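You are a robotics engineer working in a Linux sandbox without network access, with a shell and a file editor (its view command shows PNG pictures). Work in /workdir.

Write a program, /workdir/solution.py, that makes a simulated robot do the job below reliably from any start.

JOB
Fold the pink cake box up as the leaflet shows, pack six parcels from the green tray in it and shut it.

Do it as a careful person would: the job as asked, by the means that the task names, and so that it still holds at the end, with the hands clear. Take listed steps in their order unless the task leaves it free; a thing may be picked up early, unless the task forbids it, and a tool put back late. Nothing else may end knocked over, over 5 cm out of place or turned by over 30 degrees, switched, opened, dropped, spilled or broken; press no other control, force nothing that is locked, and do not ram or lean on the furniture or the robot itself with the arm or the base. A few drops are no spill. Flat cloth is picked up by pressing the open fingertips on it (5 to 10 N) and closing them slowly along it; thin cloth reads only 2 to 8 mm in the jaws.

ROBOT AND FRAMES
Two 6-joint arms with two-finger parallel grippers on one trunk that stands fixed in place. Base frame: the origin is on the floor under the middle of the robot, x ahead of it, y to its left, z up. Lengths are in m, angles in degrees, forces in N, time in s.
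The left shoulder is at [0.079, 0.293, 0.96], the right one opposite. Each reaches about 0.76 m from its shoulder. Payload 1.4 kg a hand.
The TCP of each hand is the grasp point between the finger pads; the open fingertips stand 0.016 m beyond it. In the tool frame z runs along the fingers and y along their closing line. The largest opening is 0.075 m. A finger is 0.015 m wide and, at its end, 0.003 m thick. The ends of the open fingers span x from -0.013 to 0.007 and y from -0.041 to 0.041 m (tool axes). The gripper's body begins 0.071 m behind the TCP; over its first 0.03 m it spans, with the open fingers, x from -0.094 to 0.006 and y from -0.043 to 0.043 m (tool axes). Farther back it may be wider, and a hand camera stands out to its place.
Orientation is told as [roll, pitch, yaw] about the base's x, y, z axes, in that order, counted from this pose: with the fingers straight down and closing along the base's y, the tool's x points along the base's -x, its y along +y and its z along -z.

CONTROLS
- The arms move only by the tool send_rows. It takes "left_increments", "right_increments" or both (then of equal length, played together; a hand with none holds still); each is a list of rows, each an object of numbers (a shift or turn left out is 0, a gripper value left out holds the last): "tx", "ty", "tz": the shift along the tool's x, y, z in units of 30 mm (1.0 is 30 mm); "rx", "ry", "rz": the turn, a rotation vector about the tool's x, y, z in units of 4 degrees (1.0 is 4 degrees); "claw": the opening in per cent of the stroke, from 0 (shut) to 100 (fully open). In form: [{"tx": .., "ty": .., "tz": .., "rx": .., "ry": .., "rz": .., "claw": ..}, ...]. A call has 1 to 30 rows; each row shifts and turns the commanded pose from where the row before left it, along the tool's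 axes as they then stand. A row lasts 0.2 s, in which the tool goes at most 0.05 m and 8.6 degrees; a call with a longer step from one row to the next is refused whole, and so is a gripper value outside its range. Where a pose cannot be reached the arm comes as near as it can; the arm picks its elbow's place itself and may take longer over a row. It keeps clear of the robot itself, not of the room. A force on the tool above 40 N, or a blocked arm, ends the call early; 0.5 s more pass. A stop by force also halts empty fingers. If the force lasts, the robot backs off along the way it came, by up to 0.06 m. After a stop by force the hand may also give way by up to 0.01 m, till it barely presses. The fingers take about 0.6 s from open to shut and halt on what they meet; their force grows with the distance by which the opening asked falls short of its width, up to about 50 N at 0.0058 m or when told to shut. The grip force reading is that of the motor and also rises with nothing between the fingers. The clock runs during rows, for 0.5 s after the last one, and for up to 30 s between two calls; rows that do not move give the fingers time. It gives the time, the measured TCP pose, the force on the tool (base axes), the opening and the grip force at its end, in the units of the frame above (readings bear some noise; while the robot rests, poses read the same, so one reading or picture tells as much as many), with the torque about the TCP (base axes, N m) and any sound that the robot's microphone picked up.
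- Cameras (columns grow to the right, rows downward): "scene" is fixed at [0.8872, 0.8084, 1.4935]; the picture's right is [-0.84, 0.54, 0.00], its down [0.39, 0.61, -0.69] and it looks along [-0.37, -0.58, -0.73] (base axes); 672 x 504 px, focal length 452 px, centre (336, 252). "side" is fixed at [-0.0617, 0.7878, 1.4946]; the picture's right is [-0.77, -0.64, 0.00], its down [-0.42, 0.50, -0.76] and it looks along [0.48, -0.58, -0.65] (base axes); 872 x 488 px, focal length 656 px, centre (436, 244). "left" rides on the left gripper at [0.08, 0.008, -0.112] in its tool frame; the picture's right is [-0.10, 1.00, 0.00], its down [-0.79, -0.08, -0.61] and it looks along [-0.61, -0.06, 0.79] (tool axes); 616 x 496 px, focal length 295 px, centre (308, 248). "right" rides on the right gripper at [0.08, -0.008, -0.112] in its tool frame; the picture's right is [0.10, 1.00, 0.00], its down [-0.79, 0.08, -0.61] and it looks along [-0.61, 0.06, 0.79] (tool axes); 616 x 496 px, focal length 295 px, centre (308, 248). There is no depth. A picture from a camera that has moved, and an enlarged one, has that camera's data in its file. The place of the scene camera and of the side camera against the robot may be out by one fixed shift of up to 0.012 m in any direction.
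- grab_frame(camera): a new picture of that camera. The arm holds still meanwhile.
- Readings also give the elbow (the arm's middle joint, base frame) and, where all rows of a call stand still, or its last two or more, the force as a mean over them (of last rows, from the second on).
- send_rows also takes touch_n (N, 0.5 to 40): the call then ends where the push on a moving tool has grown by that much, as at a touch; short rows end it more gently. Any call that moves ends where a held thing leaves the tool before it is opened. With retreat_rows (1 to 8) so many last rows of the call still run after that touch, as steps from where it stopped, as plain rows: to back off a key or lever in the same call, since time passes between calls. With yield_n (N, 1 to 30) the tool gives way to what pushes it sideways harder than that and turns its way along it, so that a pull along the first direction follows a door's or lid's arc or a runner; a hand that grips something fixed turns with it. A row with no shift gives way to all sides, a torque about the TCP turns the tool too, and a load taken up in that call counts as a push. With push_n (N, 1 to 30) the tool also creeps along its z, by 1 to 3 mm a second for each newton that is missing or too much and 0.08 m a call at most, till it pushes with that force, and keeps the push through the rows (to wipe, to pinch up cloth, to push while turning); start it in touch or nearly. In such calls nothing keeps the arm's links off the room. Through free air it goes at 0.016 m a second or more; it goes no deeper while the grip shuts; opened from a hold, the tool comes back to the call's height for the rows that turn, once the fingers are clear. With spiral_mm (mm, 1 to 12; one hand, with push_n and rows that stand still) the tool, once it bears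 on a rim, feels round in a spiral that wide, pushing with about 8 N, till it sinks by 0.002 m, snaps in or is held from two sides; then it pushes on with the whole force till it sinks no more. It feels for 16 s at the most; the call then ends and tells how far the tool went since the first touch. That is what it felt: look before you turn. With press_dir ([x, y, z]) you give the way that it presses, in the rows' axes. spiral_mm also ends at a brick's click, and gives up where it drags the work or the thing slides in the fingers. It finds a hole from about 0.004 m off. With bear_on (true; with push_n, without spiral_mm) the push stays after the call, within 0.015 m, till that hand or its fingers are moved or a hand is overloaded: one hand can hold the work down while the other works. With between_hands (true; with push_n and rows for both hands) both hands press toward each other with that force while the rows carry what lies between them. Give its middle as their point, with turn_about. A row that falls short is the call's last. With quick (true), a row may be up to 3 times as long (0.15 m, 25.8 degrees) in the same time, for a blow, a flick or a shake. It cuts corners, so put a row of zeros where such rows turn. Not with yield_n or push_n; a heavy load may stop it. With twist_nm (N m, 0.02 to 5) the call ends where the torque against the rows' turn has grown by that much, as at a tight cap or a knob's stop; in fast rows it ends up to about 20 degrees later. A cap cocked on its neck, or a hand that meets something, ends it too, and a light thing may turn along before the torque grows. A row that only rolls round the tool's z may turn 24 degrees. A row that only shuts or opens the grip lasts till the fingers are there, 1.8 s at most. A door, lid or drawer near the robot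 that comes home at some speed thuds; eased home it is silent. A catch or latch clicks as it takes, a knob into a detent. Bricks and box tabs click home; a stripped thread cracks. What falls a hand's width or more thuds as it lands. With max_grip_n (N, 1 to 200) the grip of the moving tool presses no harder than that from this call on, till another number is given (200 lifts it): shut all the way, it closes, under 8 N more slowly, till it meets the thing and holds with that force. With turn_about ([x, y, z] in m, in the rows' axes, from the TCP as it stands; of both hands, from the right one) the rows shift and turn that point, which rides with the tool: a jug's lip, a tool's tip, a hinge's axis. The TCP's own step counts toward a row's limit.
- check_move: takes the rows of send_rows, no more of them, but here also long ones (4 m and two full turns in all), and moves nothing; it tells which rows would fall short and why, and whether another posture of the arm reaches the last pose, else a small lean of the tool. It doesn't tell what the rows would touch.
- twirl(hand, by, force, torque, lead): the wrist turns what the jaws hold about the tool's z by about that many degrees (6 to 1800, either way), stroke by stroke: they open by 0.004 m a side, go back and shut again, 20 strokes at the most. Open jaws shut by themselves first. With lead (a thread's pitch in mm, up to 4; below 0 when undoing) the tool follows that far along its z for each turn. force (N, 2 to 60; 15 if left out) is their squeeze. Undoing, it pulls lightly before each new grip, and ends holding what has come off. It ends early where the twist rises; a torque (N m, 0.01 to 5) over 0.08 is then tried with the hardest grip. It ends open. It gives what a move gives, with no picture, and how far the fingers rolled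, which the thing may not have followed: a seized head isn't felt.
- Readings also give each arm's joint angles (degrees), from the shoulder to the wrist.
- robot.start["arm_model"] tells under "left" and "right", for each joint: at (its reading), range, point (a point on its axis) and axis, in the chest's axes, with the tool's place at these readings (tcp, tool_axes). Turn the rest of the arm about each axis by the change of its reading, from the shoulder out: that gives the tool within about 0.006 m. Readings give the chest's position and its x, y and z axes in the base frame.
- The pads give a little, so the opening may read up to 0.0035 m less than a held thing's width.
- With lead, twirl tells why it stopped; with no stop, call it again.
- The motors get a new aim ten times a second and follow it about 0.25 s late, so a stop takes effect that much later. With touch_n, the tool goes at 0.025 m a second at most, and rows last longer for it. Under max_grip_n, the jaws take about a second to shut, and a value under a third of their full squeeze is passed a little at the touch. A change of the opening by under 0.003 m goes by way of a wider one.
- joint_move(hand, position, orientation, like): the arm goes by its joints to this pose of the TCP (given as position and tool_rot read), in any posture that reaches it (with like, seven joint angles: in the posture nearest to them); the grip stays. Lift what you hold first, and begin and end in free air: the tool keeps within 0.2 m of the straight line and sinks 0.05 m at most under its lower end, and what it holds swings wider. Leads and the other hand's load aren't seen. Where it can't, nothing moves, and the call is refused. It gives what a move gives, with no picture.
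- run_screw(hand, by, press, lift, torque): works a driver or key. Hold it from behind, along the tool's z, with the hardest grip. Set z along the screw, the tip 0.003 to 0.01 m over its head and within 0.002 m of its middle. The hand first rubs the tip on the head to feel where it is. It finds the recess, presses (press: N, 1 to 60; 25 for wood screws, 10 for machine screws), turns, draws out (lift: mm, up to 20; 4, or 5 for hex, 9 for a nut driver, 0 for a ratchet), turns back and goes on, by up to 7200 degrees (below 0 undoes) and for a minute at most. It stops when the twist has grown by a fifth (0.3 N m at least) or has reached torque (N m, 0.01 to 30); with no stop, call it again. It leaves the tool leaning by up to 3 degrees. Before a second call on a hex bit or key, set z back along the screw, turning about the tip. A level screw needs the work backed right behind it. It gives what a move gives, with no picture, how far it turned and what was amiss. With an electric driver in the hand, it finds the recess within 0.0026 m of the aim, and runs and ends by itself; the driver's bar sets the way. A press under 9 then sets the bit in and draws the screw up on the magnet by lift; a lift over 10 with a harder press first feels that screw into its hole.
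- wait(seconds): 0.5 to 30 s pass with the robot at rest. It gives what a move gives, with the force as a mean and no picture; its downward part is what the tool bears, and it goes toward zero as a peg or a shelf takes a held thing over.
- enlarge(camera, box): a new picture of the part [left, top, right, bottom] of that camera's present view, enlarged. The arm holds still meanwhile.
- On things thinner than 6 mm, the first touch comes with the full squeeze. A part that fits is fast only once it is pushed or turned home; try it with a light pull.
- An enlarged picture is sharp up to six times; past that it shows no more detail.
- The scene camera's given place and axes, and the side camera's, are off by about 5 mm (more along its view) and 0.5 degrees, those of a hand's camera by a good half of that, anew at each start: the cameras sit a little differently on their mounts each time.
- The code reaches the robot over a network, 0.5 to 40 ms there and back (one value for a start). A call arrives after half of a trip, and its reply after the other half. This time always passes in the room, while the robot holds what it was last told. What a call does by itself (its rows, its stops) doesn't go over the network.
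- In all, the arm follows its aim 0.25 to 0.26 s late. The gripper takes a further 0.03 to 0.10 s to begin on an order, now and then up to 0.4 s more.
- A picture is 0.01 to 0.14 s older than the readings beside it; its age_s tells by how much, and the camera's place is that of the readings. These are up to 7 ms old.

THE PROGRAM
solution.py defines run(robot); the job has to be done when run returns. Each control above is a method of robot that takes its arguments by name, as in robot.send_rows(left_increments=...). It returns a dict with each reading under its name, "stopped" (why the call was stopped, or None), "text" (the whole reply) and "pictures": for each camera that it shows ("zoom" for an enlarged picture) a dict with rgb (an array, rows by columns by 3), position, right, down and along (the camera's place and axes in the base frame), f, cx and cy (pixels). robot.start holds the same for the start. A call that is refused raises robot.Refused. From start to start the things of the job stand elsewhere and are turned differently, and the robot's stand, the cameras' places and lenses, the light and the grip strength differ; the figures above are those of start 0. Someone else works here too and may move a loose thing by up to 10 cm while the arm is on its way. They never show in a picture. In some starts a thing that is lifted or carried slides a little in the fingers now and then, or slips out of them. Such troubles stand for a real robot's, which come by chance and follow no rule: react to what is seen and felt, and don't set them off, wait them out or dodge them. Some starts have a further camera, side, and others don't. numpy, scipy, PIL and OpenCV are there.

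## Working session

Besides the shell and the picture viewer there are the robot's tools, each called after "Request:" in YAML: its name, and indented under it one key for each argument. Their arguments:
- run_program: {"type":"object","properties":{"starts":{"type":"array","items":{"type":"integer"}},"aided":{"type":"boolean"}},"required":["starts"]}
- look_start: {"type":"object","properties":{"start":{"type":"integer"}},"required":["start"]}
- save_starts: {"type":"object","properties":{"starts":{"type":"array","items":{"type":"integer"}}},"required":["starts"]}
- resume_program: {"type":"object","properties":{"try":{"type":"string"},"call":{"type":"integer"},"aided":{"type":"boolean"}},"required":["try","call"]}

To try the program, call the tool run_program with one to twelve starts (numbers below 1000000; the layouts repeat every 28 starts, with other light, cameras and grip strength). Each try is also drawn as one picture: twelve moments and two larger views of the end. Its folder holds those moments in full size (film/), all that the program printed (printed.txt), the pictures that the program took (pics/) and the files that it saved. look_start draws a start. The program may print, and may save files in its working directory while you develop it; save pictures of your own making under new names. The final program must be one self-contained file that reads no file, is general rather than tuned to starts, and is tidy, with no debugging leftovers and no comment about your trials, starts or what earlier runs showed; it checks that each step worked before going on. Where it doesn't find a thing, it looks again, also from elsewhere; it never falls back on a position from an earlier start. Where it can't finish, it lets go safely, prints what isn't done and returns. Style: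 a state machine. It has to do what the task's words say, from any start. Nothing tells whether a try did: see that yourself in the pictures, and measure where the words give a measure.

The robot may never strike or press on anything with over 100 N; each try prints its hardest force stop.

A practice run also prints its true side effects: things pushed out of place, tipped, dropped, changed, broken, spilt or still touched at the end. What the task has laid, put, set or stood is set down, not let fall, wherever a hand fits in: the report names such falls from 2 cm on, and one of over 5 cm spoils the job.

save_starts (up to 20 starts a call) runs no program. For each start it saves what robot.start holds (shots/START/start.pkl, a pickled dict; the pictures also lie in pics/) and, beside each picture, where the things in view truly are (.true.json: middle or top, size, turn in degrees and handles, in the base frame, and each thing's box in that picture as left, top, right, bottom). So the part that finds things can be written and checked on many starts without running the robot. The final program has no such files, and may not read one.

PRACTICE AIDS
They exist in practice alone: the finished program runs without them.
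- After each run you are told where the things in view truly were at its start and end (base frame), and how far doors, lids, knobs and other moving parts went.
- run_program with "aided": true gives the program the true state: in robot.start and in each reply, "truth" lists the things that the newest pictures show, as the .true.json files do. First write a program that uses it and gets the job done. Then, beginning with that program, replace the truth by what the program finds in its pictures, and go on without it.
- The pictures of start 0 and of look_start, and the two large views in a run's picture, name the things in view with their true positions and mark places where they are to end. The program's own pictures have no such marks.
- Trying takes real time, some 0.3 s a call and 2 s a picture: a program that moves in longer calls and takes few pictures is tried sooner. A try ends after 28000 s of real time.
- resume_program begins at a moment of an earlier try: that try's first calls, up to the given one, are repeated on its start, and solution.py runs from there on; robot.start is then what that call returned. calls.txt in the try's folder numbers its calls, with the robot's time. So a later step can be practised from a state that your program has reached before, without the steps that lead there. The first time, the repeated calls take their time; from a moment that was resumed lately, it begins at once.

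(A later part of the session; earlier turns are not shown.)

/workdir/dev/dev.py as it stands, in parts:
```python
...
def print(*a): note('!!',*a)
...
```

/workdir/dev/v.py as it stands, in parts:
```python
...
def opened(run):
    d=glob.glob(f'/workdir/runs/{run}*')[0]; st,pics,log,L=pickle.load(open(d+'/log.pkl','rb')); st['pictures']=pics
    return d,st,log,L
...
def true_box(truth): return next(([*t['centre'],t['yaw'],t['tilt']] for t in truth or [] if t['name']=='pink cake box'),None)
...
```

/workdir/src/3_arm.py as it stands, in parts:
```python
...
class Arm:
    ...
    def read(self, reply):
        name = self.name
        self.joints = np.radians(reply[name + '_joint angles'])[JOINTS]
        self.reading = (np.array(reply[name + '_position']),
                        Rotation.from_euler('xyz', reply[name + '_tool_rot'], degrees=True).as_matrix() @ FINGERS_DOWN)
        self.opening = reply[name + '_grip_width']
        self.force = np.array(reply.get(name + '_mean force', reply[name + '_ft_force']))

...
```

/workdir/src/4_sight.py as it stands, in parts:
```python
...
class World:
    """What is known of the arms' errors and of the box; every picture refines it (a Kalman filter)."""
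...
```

```bash
cd /workdir && sed -n '/STATE shut/,$p' runs/071_start3/log.txt | head -24 | cut -c1-170; n=$(grep -m1 "STATE shut" runs/071_start3/log.txt | cut -d' ' -f1); python3 dev/v.py 071_start3 $n $((n+33)) bac,lid,tuc | cut -c1-170; echo; sed -n '/STATE shut/,$p' runs/071_start2/log.txt | cut -c1-170;  sed -n '/STATE shut/,$p' runs/071_start26/log.txt | cut -c1-170
```

```text
846 STATE shut t=1373 [390  97  -3] nea=89 far=89 rim=80 inn=98 fro=90 nfe=90 ffe=90 nbe=88
850   see r shut_lid 0.48,0.48/148  d [-3  2  0] e [-15   1   0]
872   see l find_box 0.49,0.70,0.67/142  d [10  8 -3] e [-12   2   0] bac=70 lid=30(54) tuc=86(31)
872 !! Trying to shut the lid: the lid does not stay down
872 STATE recover t=1426 [397 103  -6] nea=89 nw=88 rim=87 inn=92 fro=89 nfe=90 lid=54 tuc=31
875   see l find_box 0.88/114  d [0 0 0] e [-12   1   0] bac=62 lid=38(54) tuc=86(31)
875 STATE shut t=1429 [397 102  -6] nea=89 nw=88 rim=87 inn=92 fro=89 nfe=90 lid=54 tuc=31
879   see r shut_lid 0.67,0.67/131  d [-2 -1  0] e [-14   0   0] bac=80 lid=16
901   see l find_box 0.05,0.11,0.38/150 BAD d [0 0 0] e [-2 75 -1] bac=62(25) lid=42(85) tuc=86(76) fbe=89(96) nbe=88(96)
904   see l find_box 0.23,0.33,0.80/225  d [-10 -75   1] e [-12   0   0] bac=47(47) lid=54(53) tuc=86(44)
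904 !! Trying to shut the lid: the lid does not stay down
904 STATE recover t=1486 [385  22  -5] nea=89 nw=87 fw=87 bac=47 nbe=89 fbe=90 lid=53 tuc=44
907   see l find_box 0.82,0.82,0.82/147  d [0 0 0] e [-13   0   0] bac=46 lid=54(53) tuc=86(44)
907 STATE shut t=1492 [384  22  -5] nea=89 nw=87 rim=87 inn=92 fro=89 nfe=90 lid=53 tuc=44
911   see r shut_lid 0.71,0.71/185  d [ 0 -1  0] e [-13   0   0] bac=47 lid=54
914 STOP shut_lid<shut stopped in row 4 (left hand): the force on the tool passed its limit a
915 STOP shut_lid<shut stopped in row 3 (left hand): the force on the tool passed its limit a
933   see l find_box 0.06,0.11,0.61/143  d [  6 -58   7] e [-13  20   0] bac=61(17) lid=42(90) tuc=85(44)
933 !! Trying to shut the lid: the lid does not stay down
933 STATE recover t=1545 [389 -40   2] nea=89 nw=86 fw=86 bac=17 nbe=88 fbe=89 lid=90 tuc=44
936   see l find_box 0.02,0.06,0.53/160  d [ -1 -69   6] e [-18  20  -1] bac=59(19) lid=56(89) tuc=86(45)
936 STATE shut t=1548 [ 389 -109    7] nea=89 nw=86 fw=86 bac=19 nbe=90 fbe=90 lid=89 tuc=45
940   see r shut_lid 0.33,0.41/139 BAD d [0 0 0] e [-19  20  -1] bac=59 lid=56
940 !! Trying to shut the lid: the box has moved
847 travel l22 [-7 259 198] F[-0 -1 1] w0.0/41 box[12 2 -1 0] bac=40 lid=-0 tuc=60 
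848 travel r15 [3 -116 58] F[-0 -0 2] w0.0/28 box[12 2 -1 0] lid=-0 tuc=60 
851 shut_lid r6 [-1 -92 31] F[-3 -3 2] w0.0/29 box[15 0 -1 -0] tuc=60 
852 shut_lid l14 [-3 59 182] F[0 1 2] w0.0/41 box[21 0 -0 -3] lid=22 tuc=60 
853 shut_lid l4 [-3 25 150] F[0 1 2] w0.0/40 box[21 0 -0 -3] lid=32 tuc=60 
854 shut_lid l4 [-1 25 102] F[-1 1 3] w0.0/41 box[21 1 -0 -3] lid=51 tuc=60 
855 shut_lid r4 [5 -118 100] F[-0 1 -2] w0.0/28 box[21 1 -0 -3] bac=90 lid=52 tuc=60 
856 shut_lid l3 [-2 26 85] F[-1 0 4] w0.0/41 box[21 1 -0 -3] bac=90 lid=61 tuc=59 
857 shut_lid r4 [-2 -83 108] F[-0 -1 3] w0.0/28 box[21 1 -0 -3] bac=90 lid=63 tuc=66 
858 shut_lid r2 [-2 -78 100] F[-1 -3 3] w0.0/28 box[21 1 -0 -3] bac=90 lid=64 tuc=76 
859 shut_lid r2 [-2 -73 95] F[-3 -3 2] w0.0/28 box[21 2 -0 -3] bac=85 lid=71 tuc=81 
860 shut_lid r2 [-1 -70 96] F[-3 -4 2] w0.0/28 box[22 5 -0 -3] bac=85 lid=71 tuc=82 
861 shut_lid l3 [-4 26 78] F[1 0 2] w0.0/41 r3 [-1 -71 80] F[-0 -1 3] w0.0/28 box[22 8 -0 -3] bac=85 lid=75 tuc=82 
862 shut_lid l3 [-4 24 72] F[-1 2 5] w0.0/41 r3 [-1 -74 66] F[-1 -2 3] w0.0/28 box[22 9 -0 -3] lid=79 tuc=83 
863 shut_lid l3 [-5 23 70] F[-3 6 18] w0.0/41 r3 [-2 -72 64] F[-1 -11 14] w0.0/29 box[22 9 -0 -3] lid=80 tuc=85 
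864 shut_lid r4 [6 -142 90] F[3 1 -1] w0.0/28 box[22 9 -0 -3] bac=88 lid=82 tuc=60 
865 shut_lid l6 [-5 19 56] F[-4 3 15] w0.0/41 box[22 9 -0 -3] bac=90 lid=87 tuc=27 
866 shut_lid l3 [-5 19 55] F[-4 3 19] w0.0/41 box[22 9 -0 -3] bac=90 lid=88 tuc=19 
867 shut_lid l [-5 18 55] F[-4 3 15] w0.0/41 box[22 8 -0 -3] bac=90 lid=88 tuc=12 
868 shut_lid l8 [5 17 184] F[0 -0 -1] w0.0/41 box[22 8 -0 -3] lid=58 tuc=30 
869 travel r13 [-80 -518 191] F[1 -0 -2] w0.0/29 box[22 8 -0 -3] bac=67 lid=58 tuc=30 
870 travel l13 [-48 -15 165] F[-1 0 1] w0.0/41 box[22 8 -0 -3] lid=54 tuc=31 
873 travel l2 [-45 -14 164] F[2 -2 0] w0.0/41 box[12 -0 -1 -0] lid=54 tuc=31 
876 travel l19 [-4 259 201] F[-1 0 2] w0.0/40 box[12 0 -1 0] bac=52 lid=54 tuc=31 
877 travel r15 [4 -116 58] F[-1 -1 1] w0.0/28 box[12 0 -1 0] 

915 STATE shut t=1494 [375  59  -8] nea=90 far=89 rim=81 inn=98 fro=90 nfe=90 ffe=90 nbe=88
919   see r shut_lid 0.72,0.73/192  d [-1  2  0] e [-2  8  1]
942   see l find_box 0.71,0.84/147  d [2 3 0] e [0 6 1] bac=87 lid=93(95)
942 STATE leave t=1550 [376  60  -7] nea=90 nw=95 rim=89 inn=90 fro=89 nfe=90 lid=95 tuc=85
943 END done t=1555
836 STATE shut t=1407 [366 133  10] nea=90 far=89 rim=86 inn=94 fro=89 bac=37 nbe=89 fbe=90
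840   see r shut_lid 0.80,0.80/173  d [-4  2  0] e [-9  5  0]
863   see l find_box 0.76,0.77,0.77/166  d [ 4 -3  0] e [-7  2  0] bac=87 lid=91(95)
863 STATE leave t=1466 [367 128  10] nea=90 nw=94 rim=86 inn=94 nfe=90 nbe=89 lid=95 tuc=85
864 END done t=1471
```

```bash
cd /workdir && sed -n '/STATE near_side/,$p' runs/071_start23/log.txt | head -52 | cut -c1-150 | grep -v "see s"
```

```text
31 STATE near_side t=56 [549 254  38] 
34   see l pin 0.95/137  d [0 0 0] e [0 4 1]
39   see l drag_blank 0.96/201  d [ 5  0 -5] e [-1  0  1]
42   see l nip 0.80,0.78/93  d [0 1 0] e [-1  1  1]
51   see l look_across 0.97/172  d [-2  0  0] e [-1  1  0] nea=14(13)
55   see l nip 0.99/144  d [-1 -4  0] e [-2 -1  0] nea=14(13)
66   see l look_across 0.73,0.94/153  d [8 7 1] e [-1  0  0] nea=10(30)
70   see l nip 0.99/147  d [-1 -1  0] e [-1  2  0] nea=31(30)
80   see l look_across 0.99/141  d [-4  0 -1] e [0 4 0] nea=75(74)
85   see r pin 0.88/193  d [1 0 0] e [0 3 1]
89   see l crease_wall 0.89/108  d [-2  0  0] e [-2  2  0]
100   see l look_across 0.94/141  d [1 0 0] e [-1  2  0] nea=89(86)
101 STATE far_side t=163 [450 260  32] nea=86 nfe=-10 nbe=-10
104   see l slide_box 0.98/84  d [ 2 -1  0] e [1 2 0]
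112   see l slide_box 0.95/109  d [0 0 0] e [-1  2  0]
115   see l nip 0.94/125  d [0 0 0] e [-1  2  0]
124   see l look_across 0.78,0.99/143  d [ 3 -2  0] e [-1  1  0] far=10(10)
128   see l nip 0.88/121  d [ 0 -1  0] e [-1  2  1] far=9(10)
133 STOP nip<fold_flap<raise_side<far_side stopped in row 6 (left hand): the held thing left the tool; the comman
139   see l look_across 0.43,0.83/142  d [-12   4   0] e [-1  1  1] far=15(25)
143   see l nip 0.85/111  d [-1 -1  0] e [-1  1  1] far=23(25)
154   see l look_across 0.38,0.88/151  d [-18   8  -1] e [-2  2  0] far=43(42)
158   see l nip 0.78,0.78/131  d [-1  0  0] e [-1  3  0] far=45(42)
161 STOP nip<fold_flap<raise_side<far_side stopped in row 3 (left hand): the force on the tool passed its limit a
170   see l look_across 0.27,0.81/163  d [-12   7  -2] e [0 2 0] far=53(15)
175   see r pin 0.66,0.66/235  d [-2 -1  0] e [-3  1  0] far=55(15)
177 heard thud travel<begin<crease_wall<raise_side<far_
179   see l crease_wall 0.04,0.04/102 BAD d [0 0 0] e [191 184 138]
179 !! Trying to fold the side walls: the box has moved
179 STATE recover t=284 [397 266 -16] 
187   see l find_box 0.03,0.03,0.03/379 BAD d [0 0 0] e [190 183 138]
190   see l find_box 0.02,0.02,0.06/186 BAD d [0 0 0] e [190 183 138]
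194   see l find_box 0.06,0.04,0.06/169 BAD d [0 0 0] e [190 183 138]
194 !! Trying to fold the side walls: the box is not to be found
194 STATE recover t=315 [397 266 -16] 
197   see l find_box 0.03,0.03,0.03/373 BAD d [0 0 0] e [190 183 138]
200   see l find_box 0.03,0.03,0.07/180 BAD d [0 0 0] e [190 183 138]
204   see l find_box 0.05,0.05,0.08/173 BAD d [0 0 0] e [190 183 138]
204 !! Trying to fold the side walls: the box is not to be found
204 STATE recover t=334 [397 266 -16] 
207   see l find_box 0.04,0.05,0.03/358 BAD d [0 0 0] e [190 183 138]
210   see l find_box 0.03,0.03,0.07/180 BAD d [0 0 0] e [190 183 138]
214   see l find_box 0.05,0.05,0.05/167 BAD d [0 0 0] e [190 183 138]
214 !! Trying to fold the side walls: the box is not to be found
```

```bash
cd /workdir && python3 dev/v.py 071_start23 113 178 far | cut -c1-170 | awk 'NR>8' | grep -v settle; python3 dev/pic.py 071_23:170 071_23:175 2>&1 | tail -2; cat dev/pic.py
```

```text
126 travel l6 [150 0 22|75 -0 21] F[-5 1 1] w74.4/0 box[1 -3 -1 -0] far=10 
130 nip l4 [145 -1 2|71 -1 2] F[-4 -0 13] w74.4/0 box[1 -2 -1 -1] far=10 
131 nip l5 [140 0 0|71 0 -0] F[3 -1 22] w68.8/10 box[1 -2 -1 -1] far=12 
132 nip l7 [123 -1 21|69 -1 -4] F[-1 0 25] w60.1/6 box[1 -2 -1 -1] far=41 
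133 nip l6 [105 -2 41|74 -2 3] F[-2 -1 2] w49.3/0 box[-11 -0 -1 -2] far=25 row 6 
134 nip l4 [97 -4 32|66 -4 -5] F[5 -1 17] w48.0/0 r4 [-25 -685 194] F[1 0 -1] w0.0/34 box[-11 -0 -1 -2] far=25 
135 nip l [97 -4 32|66 -4 -5] F[4 0 17] w48.0/0 box[-11 -0 -1 -2] far=25 
136 nip l14 [149 -2 67|75 -1 56] F[1 1 -1] w74.1/0 box[-10 0 -1 -2] far=25 
137 travel l2 [80 -1 76] F[5 -0 -1] w0.0/40 box[-10 0 -1 -2] far=25 
141 travel l3 [140 -1 26|66 -1 29] F[-5 -0 1] w74.4/0 box[1 -2 -1 -1] far=25 
146 nip l5 [140 -1 -0|66 -1 4] F[-6 -0 15] w74.1/0 box[1 -1 -1 -1] far=23 
147 nip l5 [136 -0 -3|71 -0 -0] F[2 -2 22] w66.0/8 box[1 -1 -1 -1] far=24 
148 nip l7 [116 -3 19|66 -3 -2] F[1 0 22] w53.6/6 box[-3 -1 -1 -1] far=58 
149 nip l6 [88 -3 26|61 -3 -4] F[7 1 16] w40.3/7 box[-21 2 -1 -3] far=79 
150 nip l [88 -3 26|61 -3 -3] F[6 0 16] w40.3/7 box[-21 2 -1 -3] far=79 
151 nip l15 [148 0 71|74 1 61] F[1 -0 -2] w74.4/0 box[-17 2 -1 -2] far=42 
152 travel l2 [82 1 82] F[4 -1 -1] w0.0/39 box[-17 2 -1 -2] far=42 
156 travel l3 [135 0 46|61 -0 49] F[-5 -0 0] w74.1/0 box[1 -2 -1 -0] far=42 
160 nip l6 [136 -0 2|63 -1 4] F[0 -1 14] w73.8/0 box[-4 1 5 -2] far=3 
161 nip l7 [130 1 4|76 1 4] F[-2 -1 3] w53.6/1 box[-6 1 -1 -2] far=0 row 3 
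162 nip l8 [103 -0 2|70 -0 1] F[4 -2 18] w33.2/0 r8 [37 -690 194] F[-3 -0 -1] w0.0/34 box[-5 1 -1 -2] far=4 
163 nip l7 [103 -2 21|58 -2 -1] F[4 -1 17] w49.6/0 box[-12 2 -1 -2] far=15 
164 nip l6 [84 -2 21|54 -2 -3] F[4 -1 17] w38.1/0 box[-15 2 -1 -3] far=15 
165 nip l6 [70 -4 10|54 -4 -3] F[7 0 14] w20.5/0 box[-15 2 -1 -3] far=15 
166 nip l [70 -3 10|54 -4 -3] F[5 0 16] w20.5/0 box[-16 2 -1 -3] far=15 
167 nip l15 [137 -1 77|64 -1 63] F[-0 1 -2] w74.1/0 box[-13 2 -1 -2] far=15 
168 travel l4 [23 -1 85] F[3 1 -1] w0.0/36 box[-13 2 -1 -2] far=15 
172 travel l25 [142 -1 64] F[-5 -0 1] w0.0/36 box[2 -2 -1 0] far=15 
173 travel r24 [-43 -109 26] F[0 0 1] w0.0/34 box[2 -2 -1 0] far=15 
176 pin r6 [-51 -136 -19] F[0 -1 2] w0.0/35 box[-69 -19 -20 26] far=15 
177 travel l2 [143 1 63] F[1 0 0] w0.0/36 box[-132 -230 -629 -138] 
"""pic.py run:n ... -> /tmp/a.png with the model's edges before the fit"""
__name__='x'
exec(open('/workdir/dev/v.py').read())
ims=[]
for a in sys.argv[1:]:
    r,n=a.split(':'); w,v,e=at(r.replace('_','_start'),int(n)); im=overlay(w,v); cv2.putText(im,a,(5,25),0,.8,(255,255,0),2); ims.append(im)
save('/tmp/a.png',grid(ims,3,(560,450)))
```

View /tmp/a.png

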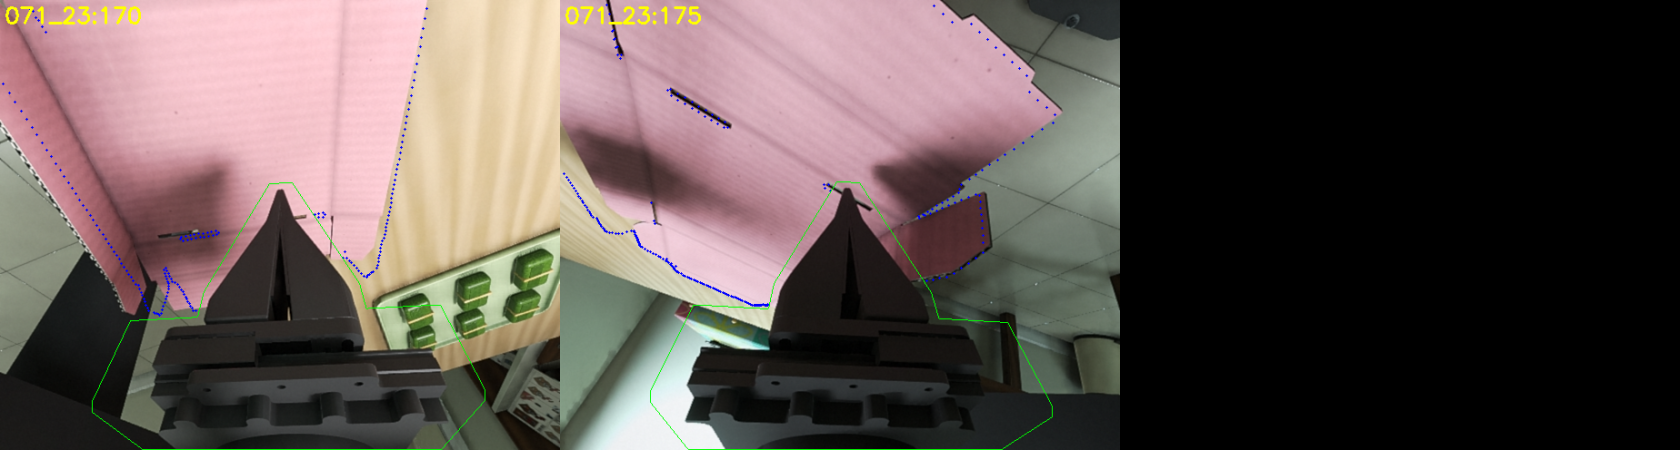

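```bash
cd /workdir && python3 dev/v.py 071_start2 922 936 bac,lid,tuc | cut -c1-150; python3 dev/v.py 071_start26 843 857 bac,lid,tuc | cut -c1-150; echo; sed -n '/STATE ears/,$p' runs/071_start1/log.txt | cut -c1-130 | head -42 | grep -v "STATE rec"
```

```text
843 shut_lid l4 [-3 23 147] F[-1 1 2] w0.0/44 box[8 -3 -0 -0] lid=34 tuc=60 
844 shut_lid l4 [-2 24 101] F[-1 -0 4] w0.0/44 box[8 -3 -0 -0] lid=52 tuc=60 
845 shut_lid r4 [7 -119 96] F[1 1 -1] w0.0/44 box[8 -3 -0 -0] bac=90 lid=52 tuc=60 
846 shut_lid l3 [-2 27 85] F[2 -0 4] w0.0/45 box[8 -3 -0 -0] bac=90 lid=61 tuc=60 
847 shut_lid r4 [-2 -84 106] F[-1 -2 2] w0.0/43 box[8 -3 -0 -0] bac=90 lid=62 tuc=65 
848 shut_lid r2 [-3 -79 100] F[-3 -2 3] w0.0/44 box[8 -3 -0 -0] bac=90 lid=64 tuc=76 
849 shut_lid r2 [-3 -74 94] F[-3 -3 2] w0.0/44 box[9 -3 -0 -0] bac=89 lid=66 tuc=87 
850 shut_lid r2 [-3 -71 93] F[-4 -4 2] w0.0/44 box[9 -3 -0 -0] bac=88 lid=66 tuc=92 
851 shut_lid l3 [-1 26 76] F[-0 3 4] w0.0/44 r3 [-2 -75 78] F[-1 -2 2] w0.0/44 box[9 -3 -0 -0] bac=88 lid=72 tuc=92 
852 shut_lid l3 [-1 24 70] F[-1 5 7] w0.0/44 r3 [-2 -76 64] F[-0 -4 4] w0.0/44 box[9 -3 -0 -0] bac=90 lid=76 tuc=93 
853 shut_lid l3 [-1 22 69] F[-1 16 18] w0.0/44 r3 [-2 -76 58] F[-4 -8 8] w0.0/44 box[9 -3 -0 -0] bac=91 lid=75 tuc=96 
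854 shut_lid r4 [7 -145 87] F[4 0 -1] w0.0/43 box[10 -6 -0 -0] bac=90 lid=77 tuc=96 
855 shut_lid l6 [-0 20 52] F[-1 0 5] w0.0/44 box[10 -6 -0 -0] bac=88 lid=95 
856 shut_lid l3 [-0 21 51] F[-2 1 9] w0.0/44 box[10 -6 -0 -0] bac=88 lid=94 
857 shut_lid l [0 21 51] F[-2 1 9] w0.0/44 box[10 -6 -0 -0] bac=88 lid=94 

197 STATE ears t=331 [414 216  -9] nea=85 far=94 ffe=-35 nbe=-9 fbe=-35
202   see r pin 0.85/298  d [-1  1  0] e [ 5 -1 -1] ffe=-7(-35)
205   see l turn_ear 0.99/117  d [ 1 -1  0] e [ 6 -3 -1] ffe=-7(-35) nfe=-8(-8)
216   see l turn_ear 0.85/234  d [0 1 0] e [ 6 -2 -1] ffe=-7(-35) nfe=90(89)
221   see r pin 0.78,0.80/309  d [-1 -1  0] e [ 4 -3 -1] ffe=-7(-35) fbe=-8(-35)
224   see l turn_ear 0.94/198  d [2 2 0] e [ 6 -2  0] ffe=-5(-35) fbe=-8(-35)
235   see l turn_ear 0.60,0.60/146  d [1 0 0] e [ 6 -3 -1] far=96(81) ffe=-32(-31) fbe=-8(-35)
239   see r pin 0.55,0.55/116  d [-1 -2  0] e [ 6 -5 -1] far=96(81) fbe=-8(-35)
242   see l turn_ear 0.59,0.59/196  d [1 3 0] e [ 7 -2 -1] far=96(81) fbe=1(-35)
252   see l turn_ear 0.67,0.67/142  d [ 0 -1  0] e [ 7 -2  0] far=96(81) fbe=37(-35)
256   see r pin 0.53,0.47/120  d [-1 -1  0] e [ 6 -4 -1]
259   see l turn_ear 0.87/107  d [2 2 0] e [ 8 -2  0] nbe=-9(-9)
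268   see l turn_ear 0.82,0.82/280  d [ 2  1 -1] e [ 6 -2  0] far=96(82) fbe=37(-34) nbe=89(89)
272   see r pin 0.58,0.57/227  d [ 1 -1  0] e [ 8 -4  0] far=95(82) fbe=37(-34)
273 OUT OF REACH pin<turn_ear<ears
276   see l turn_ear 0.69,0.70/237  d [-1  0  0] e [ 6 -4 -1] far=95(82) ffe=-37(-31) fbe=37(-34)
284 OUT OF REACH unpin<turn_ear<ears
288   see l turn_ear 0.08,0.06/123 BAD d [0 0 0] e [-106  -41   55] ffe=50(14) fbe=37(-34)
288 !! Trying to fold the ears in: the box is not where it was
291   see l find_box 0.06,0.06,0.04/366 BAD d [0 0 0] e [-106  -41   55] ffe=50(14)
294   see l find_box 0.06,0.08,0.06/216 BAD d [0 0 0] e [-106  -41   55] ffe=50(14)
297   see l find_box 0.08,0.08,0.11/246 BAD d [0 0 0] e [-106  -41   55] ffe=50(14)
297 !! Trying to fold the ears in: the box is not to be found
300   see l find_box 0.05,0.05,0.09/394 BAD d [0 0 0] e [-106  -41   55] ffe=50(14)
303   see l find_box 0.06,0.10,0.08/215 BAD d [0 0 0] e [-106  -41   55] ffe=50(14)
306   see l find_box 0.07,0.07,0.11/249 BAD d [0 0 0] e [-106  -41   55] ffe=50(14)
306 !! Trying to fold the ears in: the box is not to be found
309   see l find_box 0.07,0.07,0.03/356 BAD d [0 0 0] e [-106  -41   55] ffe=50(14)
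312   see l find_box 0.05,0.07,0.07/198 BAD d [0 0 0] e [-106  -41   55] ffe=50(14)
315   see l find_box 0.09,0.11,0.11/306 BAD d [0 0 0] e [-106  -41   55] ffe=50(14)
315 !! Trying to fold the ears in: the box is not to be found
318   see l find_box 0.07,0.07,0.07/400 BAD d [0 0 0] e [-106  -41   55] ffe=50(14)
321   see l find_box 0.07,0.07,0.07/213 BAD d [0 0 0] e [-106  -41   55] ffe=50(14)
324   see l find_box 0.09,0.11,0.11/283 BAD d [0 0 0] e [-106  -41   55] ffe=50(14)
324 !! Trying to fold the ears in: the box is not to be found
327   see l find_box 0.06,0.06,0.06/358 BAD d [0 0 0] e [-106  -41   55] ffe=50(14)
330   see l find_box 0.06,0.07,0.08/203 BAD d [0 0 0] e [-106  -41   55] ffe=50(14)
```

```bash
cd /workdir && python3 dev/v.py 071_start1 170 235 far,ffe,fbe | cut -c1-150 | grep -v -e settle -e "travel r" | grep -v "^2[01]"; for k in 1 2 3 6 7 8 9 12 13 24 26; do echo -n "$k: "; grep -m1 "STATE ears" runs/071_start$k/log.txt | cut -d']' -f2; grep -m1 "STATE far_side" runs/071_start$k/log.txt | cut -d']' -f2; done | paste - - ; python3 dev/v.py 071_start2 921 934 bac,lid,tuc | cut -c1-150
```

```text
170 crease_wa l10 [110 -0 81] F[1 -0 -1] w0.0/40 box[8 0 0 -1] far=87 ffe=-12 fbe=-12 
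171 unpin r5 [-40 -103 42] F[-0 0 -1] w0.0/44 box[8 0 0 -1] far=87 ffe=-12 fbe=-12 
173 travel l4 [20 -0 86] F[3 -0 -0] w0.0/40 box[8 0 0 -1] far=87 ffe=-12 fbe=-12 
177 travel l4 [123 -1 72] F[-5 1 0] w0.0/40 box[9 1 0 -1] far=87 ffe=-12 fbe=-12 
181 pin r6 [-43 -115 -0] F[-2 -2 26] w0.0/44 box[9 1 1 -1] far=87 ffe=-12 fbe=-12 
182 travel l2 [122 -1 72] F[-2 1 0] w0.0/40 box[9 1 1 -1] far=87 ffe=-12 fbe=-12 
185 crease_wa l2 [116 -2 39] F[-1 1 2] w0.0/40 box[10 2 1 -1] far=87 ffe=-12 fbe=-12 
186 crease_wa l8 [67 -1 29] F[5 -2 1] w0.0/40 box[10 2 1 -1] far=138 ffe=-12 fbe=-12 
187 crease_wa l5 [57 -2 19] F[9 -1 23] w0.0/40 box[10 2 -0 -1] far=147 ffe=-21 fbe=-21 
188 crease_wa l [54 -3 14] F[8 -0 16] w0.0/40 box[10 2 -0 -1] far=159 ffe=-64 fbe=-64 
189 crease_wa l10 [110 -1 82] F[2 0 -1] w0.0/40 box[10 2 1 -1] far=92 ffe=-30 fbe=-30 
190 unpin r5 [-38 -102 42] F[1 -1 -2] w0.0/43 box[10 2 -0 -1] far=92 ffe=-30 fbe=-30 
192 travel l4 [19 -0 85] F[3 -0 -1] w0.0/40 box[10 2 -0 -1] far=92 ffe=-30 fbe=-30 
196 travel l5 [-110 -2 70|-84 -2 70] F[2 0 -1] w26.0/0 box[9 1 -0 -1] far=92 
220 turn_ear l6 [-45 -72 77|-45 -96 77] F[-0 -0 -2] w24.0/0 box[9 4 1 -0] far=92 ffe=-30 
221 unpin r5 [63 -156 44] F[2 -0 -2] w0.0/44 box[9 4 1 -0] far=92 ffe=-30 
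225 travel l15 [80 -127 70|117 -131 69] F[-5 2 1] w37.8/0 box[9 3 1 -1] far=92 ffe=-30 fbe=-30 
230 pin r6 [-68 -165 2] F[-3 -4 18] w0.0/44 box[11 2 1 -1] far=92 ffe=-30 fbe=-30 
234 turn_ear l4 [79 -128 36|116 -133 36] F[-0 0 3] w37.8/1 box[9 1 1 -1] far=79 ffe=-24 fbe=-30 
235 turn_ear l4 [85 -128 30] F[6 -2 -2] w0.0/44 box[9 1 1 -1] far=79 ffe=-24 fbe=-30 
1:  nea=85 far=94 ffe=-35 nbe=-9 fbe=-35	 nea=85 nfe=-8 nbe=-9
2:  nea=89 far=87 nfe=-18 ffe=-11 fbe=-12	 nea=90 nfe=-18 nbe=-19
3:  nea=88 far=86 ffe=-9 nbe=-16 fbe=-10	 nea=89 nfe=-16 nbe=-16
6:  nea=88 far=88 nfe=-17 ffe=-14 fbe=-14	 nea=89 nfe=-18 nbe=-18
7:  nea=90 far=87 ffe=-12 nbe=-22 fbe=-12	 nea=91 nfe=-22 nbe=-22
8:  nea=86 far=87 nfe=-10 ffe=-12 fbe=-12	 nea=86 nfe=-10 nbe=-10
9:  nea=90 far=86 ffe=-10 nbe=-19 fbe=-10	 nea=90 nfe=-19 nbe=-19
12:  nea=86 far=92 nfe=-11 ffe=-30 fbe=-30	 nea=87 nfe=-11 nbe=-11
13:  nea=88 far=87 ffe=-12 nbe=-13 fbe=-12	 nea=88 nfe=-13 nbe=-13
24:  nea=87 far=87 ffe=-11 nbe=-16 fbe=-11	 nea=88 nfe=-16 nbe=-16
26:  nea=86 far=87 ffe=-11 nbe=-11 fbe=-11	 nea=87 nfe=-11 nbe=-11
```

```bash
cd /workdir && sed -n '/STATE back/,$p' runs/071_start24/log.txt | cut -c1-150 | head -12; cat > /tmp/t.py <<'EOF'
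import sys; sys.argv=['x']
__name__='x'
exec(open('/workdir/dev/v.py').read())
d,st,log,L=opened('071_start24'); w=World(st)
for e in log:
    if 488<=e['n']<=517 and e['call'] in('send_rows','joint_move') and 'right_increments' in e['args']:
        r=e['reply']; print(e['n'],[x[0] for x in e['where']][2:4],e['args'],np.round(r['right_position'],3),np.delete(np.round(r['right_joint angles']),2),'aim',np.degrees(e['aims']['right']).round(),true_box(r.get('truth')))
EOF
python3 /tmp/t.py; grep -E "^ *49[0-3]\b" runs/071_start24/calls.txt | cut -c1-200
```

```text
482 STATE back t=773 [419 228 -10] nea=89 nw=89 fw=93 nbe=88 fbe=89 tuc=56
485   see l slide_box 0.91/107  d [ 0 -1  0] e [-10  -5   0]
491   see l slide_box 0.90/125  d [2 0 1] e [-10  -6   0]
492 OUT OF REACH travel<pin<pin_floor<lift_lid<back
492 REFUSED joint_move it found no way there; nothing moved
492 REFUSED joint_move it found no way there; nothing moved
493 OUT OF REACH travel<pin<pin_floor<lift_lid<back
493 REFUSED joint_move it found no way there; nothing moved
493 !! Trying to fold the back wall: the right hand was stopped on its way (the arm did not follow)
493 STATE recover t=791 [405 219  -8] nea=90 far=89 rim=84 inn=95 fro=89 nfe=90 ffe=90 nbe=88
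495 REFUSED joint_move it found no way there; nothing moved
499   see l find_box 0.05,0.38,0.84/301  d [-5 39  1] e [-10  -4   0]
492 ['travel', 'pin'] {'right_increments': 21, 'max_grip_n': 200} [0.43 0.17 0.79] [47. 66. 51. 36. 88. 66.] aim [51. 69. 49. 33. 87. 70.] [0.407, 0.252, 0.722, -8.0, 0]
493 ['travel', 'pin'] {'right_increments': 3, 'max_grip_n': 200} [0.43 0.17 0.79] [47. 66. 51. 36. 88. 66.] aim [51. 69. 49. 33. 87. 70.] [0.408, 0.253, 0.721, -8.0, 0]
494 ['let_go', 'recover'] {'right_increments': 4} [0.43 0.17 0.78] [47. 67. 51. 36. 88. 66.] aim [47. 66. 51. 36. 88. 66.] [0.41, 0.262, 0.721, -7.0, 0]
495 ['let_go', 'recover'] {'right_increments': 5} [0.47 0.15 0.84] [47. 64. 42. 47. 99. 60.] aim [47. 63. 40. 51. 88. 66.] [0.41, 0.262, 0.721, -7.0, 0]
496 ['travel', 'park'] {'right_increments': 19} [ 0.28 -0.42  0.89] [-29.  16. 110.  63.  87.  -6.] aim [-28.   6. 109.  61.  90.  -5.] [0.41, 0.262, 0.721, -7.0, 0]
511 ['travel', 'pin'] {'right_increments': 21, 'max_grip_n': 200} [0.4  0.21 0.78] [51. 68. 50. 32. 87. 70.] aim [52. 68. 50. 32. 87. 70.] [0.394, 0.291, 0.721, -10.0, 0]
514 ['let_go', 'recover'] {'right_increments': 4} [0.4  0.21 0.78] [51. 68. 50. 32. 87. 70.] aim [51. 68. 50. 32. 87. 70.] [0.396, 0.299, 0.721, -10.0, 0]
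515 ['let_go', 'recover'] {'right_increments': 5} [0.41 0.21 0.87] [51. 64. 39. 46. 87. 70.] aim [51. 63. 39. 48. 87. 70.] [0.397, 0.301, 0.721, -10.0, 0]
516 ['travel', 'park'] {'right_increments': 30} [0.42 0.2  0.91] [51. 62. 34. 53. 94. 67.] aim [-28.   6. 109.  61.  90.  -5.] [0.397, 0.301, 0.721, -10.0, 0]
517 ['travel', 'park'] {'right_increments': 24} [0.47 0.15 0.95] [46. 59. 29. 60. 97. 64.] aim [-28.   6. 109.  61.  90.  -5.] [0.397, 0.301, 0.721, -10.0, 0]
490 785.4 s wait
491 785.4 s grab_frame
492 790.7 s send_rows
493 791.4 s send_rows
```

```bash
cd /workdir && sed -n '/STATE ears/,$p' runs/071_start7/log.txt | cut -c1-140 | grep -v "see r pin" | head -46
```

```text
173 STATE ears t=298 [376 303  -8] nea=90 far=87 ffe=-12 nbe=-22 fbe=-12
176   see l slide_box 0.69,0.69/161  d [-1  1  0] e [ 2 -1  0] nfe=-13(-22) nbe=-12(-22)
184   see l slide_box 0.71,0.73/166  d [-7  4  1] e [ 2 -2  0] nfe=-13(-22) nbe=-12(-22)
192   see l turn_ear 0.99/88  d [0 0 0] e [ 3 -1  0] nfe=-28(-22)
202   see l turn_ear 0.12,0.09/266 BAD d [0 0 0] e [ 38 -22 -18] nfe=50(94) nbe=-12(-22)
202 !! Trying to fold the ears in: the box is not where it was
202 STATE recover t=352 [392 298  -8] nea=94 far=86 nfe=94 ffe=-12 nbe=-22
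205   see l find_box 0.06,0.08,0.78/275  d [-35  22  18] e [3 0 0] nfe=95(94) nbe=-12(-22)
205 STATE ears t=355 [357 320  10] nea=94 far=86 nfe=94 ffe=-12 nbe=-22 fbe=-12
208   see l slide_box 0.94/99  d [ 0 -2  0] e [ 4 -2  0] nfe=95(94) nbe=-12(-22)
215   see l slide_box 0.97/145  d [-3  3  1] e [ 4 -2 -1] nfe=96(94) nbe=-12(-22)
216   see s slide_box 0.79/406  d [-2  0  1] e [ 3 -2  0] nfe=96(94) nbe=-12(-22)
224   see l turn_ear 0.78,0.79/222  d [1 3 0] e [ 3 -3  0] ffe=-13(-12) nfe=96(94)
235   see l turn_ear 0.90/168  d [1 1 0] e [ 3 -2  0] ffe=90(89) nfe=96(94)
242   see l turn_ear 0.78,0.78/164  d [3 1 0] e [ 4 -2  0] fbe=-15(-12) nfe=96
252   see l turn_ear 0.67,0.70/156  d [0 0 0] e [ 4 -3 -1] fbe=90(90) nfe=96 nbe=-13(-22)
259   see l turn_ear 0.58,0.58/149  d [1 1 0] e [ 4 -3  0] nfe=96 nbe=-21(-22)
270   see l turn_ear 0.59,0.72/280  d [-4  1  1] e [ 2 -2 -1] nfe=96(55) nbe=89(89)
270 STATE front t=489 [388 306  -4] nea=91 far=87 nfe=55 nbe=89 fbe=90
273   see l nip 0.84/96  d [0 1 0] e [ 2 -1  0] nfe=96(55)
282   see l look_across 0.79,0.80/184  d [ 0 -1  0] e [ 2 -3  0] inn=13 nfe=96(55)
283   see s look_across 0.72/289  d [1 0 0] e [ 3 -3  0] inn=12 nfe=96(55)
286   see l pin 0.80,0.80/200  d [ 1 -1  0] e [ 3 -4  0] nfe=96(55)
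290   see r lift_front 0.73,0.72/189  d [ 0 -1  0] e [ 3 -5  0] rim=-1(5) inn=12(3) nfe=96(55)
300   see r lift_front 0.51,0.53/129  d [-3  2  0] e [ 1 -3  0] fro=42(41) nea=92(72) nfe=96(68)
301   see s lift_front 0.50/153  d [2 1 0] e [ 2 -2 -1] fro=43(41) nea=92(72) nfe=96(68)
301 STATE latch t=532 [388 307  -4] nea=72 rim=8 inn=6 fro=41 nfe=68 nbe=89 fbe=89
304   see l pin 0.65,0.65/127  d [0 0 0] e [ 2 -2  0] fro=42(41)
306 OUT OF REACH travel<begin<roll_front<latch
306 REFUSED joint_move it found no way there; nothing moved
306 REFUSED joint_move it found no way there; nothing moved
307 OUT OF REACH travel<begin<roll_front<latch
307 REFUSED joint_move it found no way there; nothing moved
307 !! Trying to lock the inner wall: the right hand was stopped on its way (the arm did not follow)
307 STATE recover t=542 [388 307  -3] far=87 rim=8 inn=6 nfe=68 ffe=89 nbe=89 fbe=89
309 REFUSED joint_move it found no way there; nothing moved
313   see l find_box 0.55,0.51,0.54/355  d [1 1 0] e [3 0 0] fro=40 rim=4 inn=6(6) nea=92(72) nfe=96(68)
313 STATE latch t=551 [389 308  -3] nea=72 far=87 inn=6 nfe=68 ffe=89 nbe=89 fbe=89
316   see l slide_box 0.54,0.54/147  d [ 0 -1  0] e [3 0 0] fro=40(40) rim=4(8) inn=5(6) nea=92(72) nfe=96(68)
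324   see l slide_box 0.70,0.69/141  d [3 1 1] e [ 2 -2 -1] fro=40(17) rim=4(8) inn=5 nea=92(86) nfe=95(70)
325   see s slide_box 0.60/341  d [1 0 0] e [ 3 -2 -1] fro=18(17) rim=7(8) inn=10 nea=92(86) nfe=95(70)
328   see l pin 0.74,0.79/77  d [ 1  1 -1] e [ 4 -1 -1] fro=18(17) rim=7 inn=10 nfe=95(70)
329 STOP pin<roll_front<latch stopped in row 6 (left hand): the force on the tool passed its limit a
333   see r roll_front 0.90/146  d [-1  0  0] e [ 2 -1 -1] fro=18 rim=6(8) inn=10(6) nea=92(86)
343   see l roll_front 0.38,0.37/144 BAD d [0 0 0] e [ 2 -1 -1] fro=90(12) rim=58(8) inn=20(6) nea=92(83) nfe=95(55)
343 !! Trying to lock the inner wall: the box has moved
```

```bash
cd /workdir && wc -l src/* && cat src/1_basics.py src/2_box.py
```

```text
    68 src/1_basics.py
    92 src/2_box.py
   209 src/3_arm.py
   458 src/4_sight.py
   109 src/5_finding.py
   322 src/6_motion.py
   576 src/7_folds.py
   192 src/8_lid.py
    96 src/9_parcels.py
   340 src/9z_job.py
  2462 total
"""Fold the pink cake box, pack the six parcels and shut it."""
import re
from collections import Counter, namedtuple
from functools import cached_property
from itertools import product

import cv2
import numpy as np
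from scipy.spatial.transform import Rotation

TABLE = 0.72
UP = np.array([0., 0., 1.])
FINGERS_DOWN = np.diag([-1., 1., -1.])


class Trouble(Exception):
    """A step did not turn out as it should."""


def unit(v):
    v = np.asarray(v, float)
    return v / np.linalg.norm(v)


def turn(vector):
    """Rotation matrix of a rotation vector."""
    return cv2.Rodrigues(np.asarray(vector, float))[0]


def turn_vector(matrix):
    return Rotation.from_matrix(matrix).as_rotvec()


def about(axis, degrees):
    return turn(unit(axis) * np.radians(degrees))


def nearest_rotation(matrix):
    u, _, v = np.linalg.svd(matrix)
    return u @ v


def cross(a, b):
    return a[..., [1, 2, 0]] * b[..., [2, 0, 1]] - a[..., [2, 0, 1]] * b[..., [1, 2, 0]]


def spun(vectors, axis, angles):
    """Vectors turned about a unit axis, each by its own angle."""
    cos, sin = np.cos(angles)[..., None], np.sin(angles)[..., None]
    return vectors * cos + cross(axis, vectors) * sin + axis * (vectors * axis).sum(-1, keepdims=True) * (1 - cos)


def angle_about(axis, start, end):
    """The turn about a unit axis that takes one vector toward another."""
    return np.arctan2((cross(start, end) * axis).sum(-1), (start * end).sum(-1) - (start @ axis) * (end @ axis))


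def mm(*values):
    return np.array(values, float) / 1000


def ray(degrees):
    return np.array([np.cos(np.radians(degrees)), np.sin(np.radians(degrees))])


def wrapped(degrees, period=360):
    return (degrees + period / 2) % period - period / 2


# ---------------------------------------------------------------- the box
CARD = 0.003


def _mirror(outline):
    return [(-x, y) for x, y in outline[::-1]]


def _both(half):
    return half + _mirror(half)


def _panels():
    """name -> (parent, a point of the hinge, outward direction, outline); flat, in mm."""
    side = [(94.55, -83.2), (143.6, -83.2), (143.6, 83.2), (94.55, 83.2)]
    front_ear = [(97.5, -142), (131.7, -142), (141.7, -122.5), (141.7, -83.2), (97.5, -83.2)]
    back_ear = [(97.5, 83.2), (141.7, 83.2), (141.7, 119.7), (132, 139), (97.5, 139)]
    wing = [(90, 142), (99.5, 144.6), (107, 150), (114.8, 158.7), (123, 172), (131, 187),
            (131, 275), (90, 290.5)]
    panels = {
        'floor': (None, (0, 0), (0, 1), _both([(94.55, -86.6), (94.55, 86.6)])),
        'front': ('floor', (0, -86.6), (0, -1), _both([(96, -135.7), (96, -91), (94.55, -86.6)])),
        'rim': ('front', (0, -135.7), (0, -1), _both([(92, -142.3), (92, -135.7)])),
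        'inner': ('rim', (0, -142.3), (0, -1),
                  _both([(34.6, -188), (36, -191), (68, -191), (69.3, -188), (89.2, -188), (91.7, -142.3)])),
        'back': ('floor', (0, 86.6), (0, 1), _both([(94.5, 86.6), (94.5, 136)])),
        'lid': ('back', (0, 136), (0, 1), _both([(90.3, 136), (90.3, 298)])),
        'tuck': ('lid', (0, 298), (0, 1), _both([(85.3, 298), (74, 338)])),
    }
    for name, sign, flip in (('far', 1, list), ('near', -1, _mirror)):
        panels[name] = ('floor', (sign * 94.55, 0), (sign, 0), flip(side))
        panels[name + ' front ear'] = (name, (0, -83.2), (0, -1), flip(front_ear))
        panels[name + ' back ear'] = (name, (0, 83.2), (0, 1), flip(back_ear))
        panels[name + ' wing'] = ('lid', (sign * 90, 0), (sign, 0), flip(wing))
    return {name: (parent, np.array([*hinge, 0]) / 1000, np.array([*out, 0.]), np.array(outline) / 1000)
            for name, (parent, hinge, out, outline) in panels.items()}


PANELS = _panels()
SLOTS = [np.array(o) / 1000 for s in ([(33.8, -81.8), (33.8, -77.1), (70.3, -77.1), (70.3, -81.8)],)
         for o in (s, _mirror(s))]


def carried_by(hinges):
    """The panels that move when these creases are folded."""
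    moved = set(hinges)
    for name, (parent, *_) in PANELS.items():
        if parent in moved:
            moved.add(name)
    return moved


def inside(outline, points):
    """Which of the points lie within the polygon."""
    x, y = points[:, 0, None], points[:, 1, None]
    (x0, y0), (x1, y1) = outline.T, np.roll(outline, -1, 0).T
    crosses = ((y0 > y) != (y1 > y)) & (x < x0 + (y - y0) * (x1 - x0) / (y1 - y0 + 1e-12))
    return crosses.sum(1) % 2 == 1


def _edge_samples(spacing=0.004):
    """Points round the panels: their panel, place and outward normal in the flat blank, and the kind of edge."""
    samples = []
    for index, (name, (_, _, _, outline)) in enumerate(PANELS.items()):
        for loop in [outline] + (SLOTS if name == 'floor' else []):
            for a, b in zip(loop, np.roll(loop, -1, 0)):
                count = int(np.linalg.norm(b - a) / spacing)
                out = unit([(b - a)[1], (a - b)[0]])
                for k in range(count):
                    point = a + (k + 0.5) / count * (b - a)
                    creased = any(inside(panel[3], (point + 0.0008 * out)[None])[0] for panel in PANELS.values())
                    kind = 'slot' if loop is not outline else 'crease' if creased else 'cut'
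                    if kind != 'crease' or k % 2:
                        samples.append((index, [*point, 0], [*out, 0], kind))
    return map(np.array, zip(*samples))


EDGE_OWNER, EDGE_PLACE, EDGE_NORMAL, EDGE_KIND = _edge_samples()


def panel_frames(angles):
    """Turn and shift of each panel from the flat blank to the box's frame."""
    frames = {}
    for name, (parent, hinge, out, _) in PANELS.items():
        if parent is None:
            frames[name] = np.eye(3), np.zeros(3)
            continue
        turn, shift = frames[parent]
        fold = turn @ cv2.Rodrigues(np.array([out[1], -out[0], 0]) * np.radians(angles.get(name, 0.)))[0]
        frames[name] = fold, turn @ hinge + shift - fold @ hinge
    return frames
```

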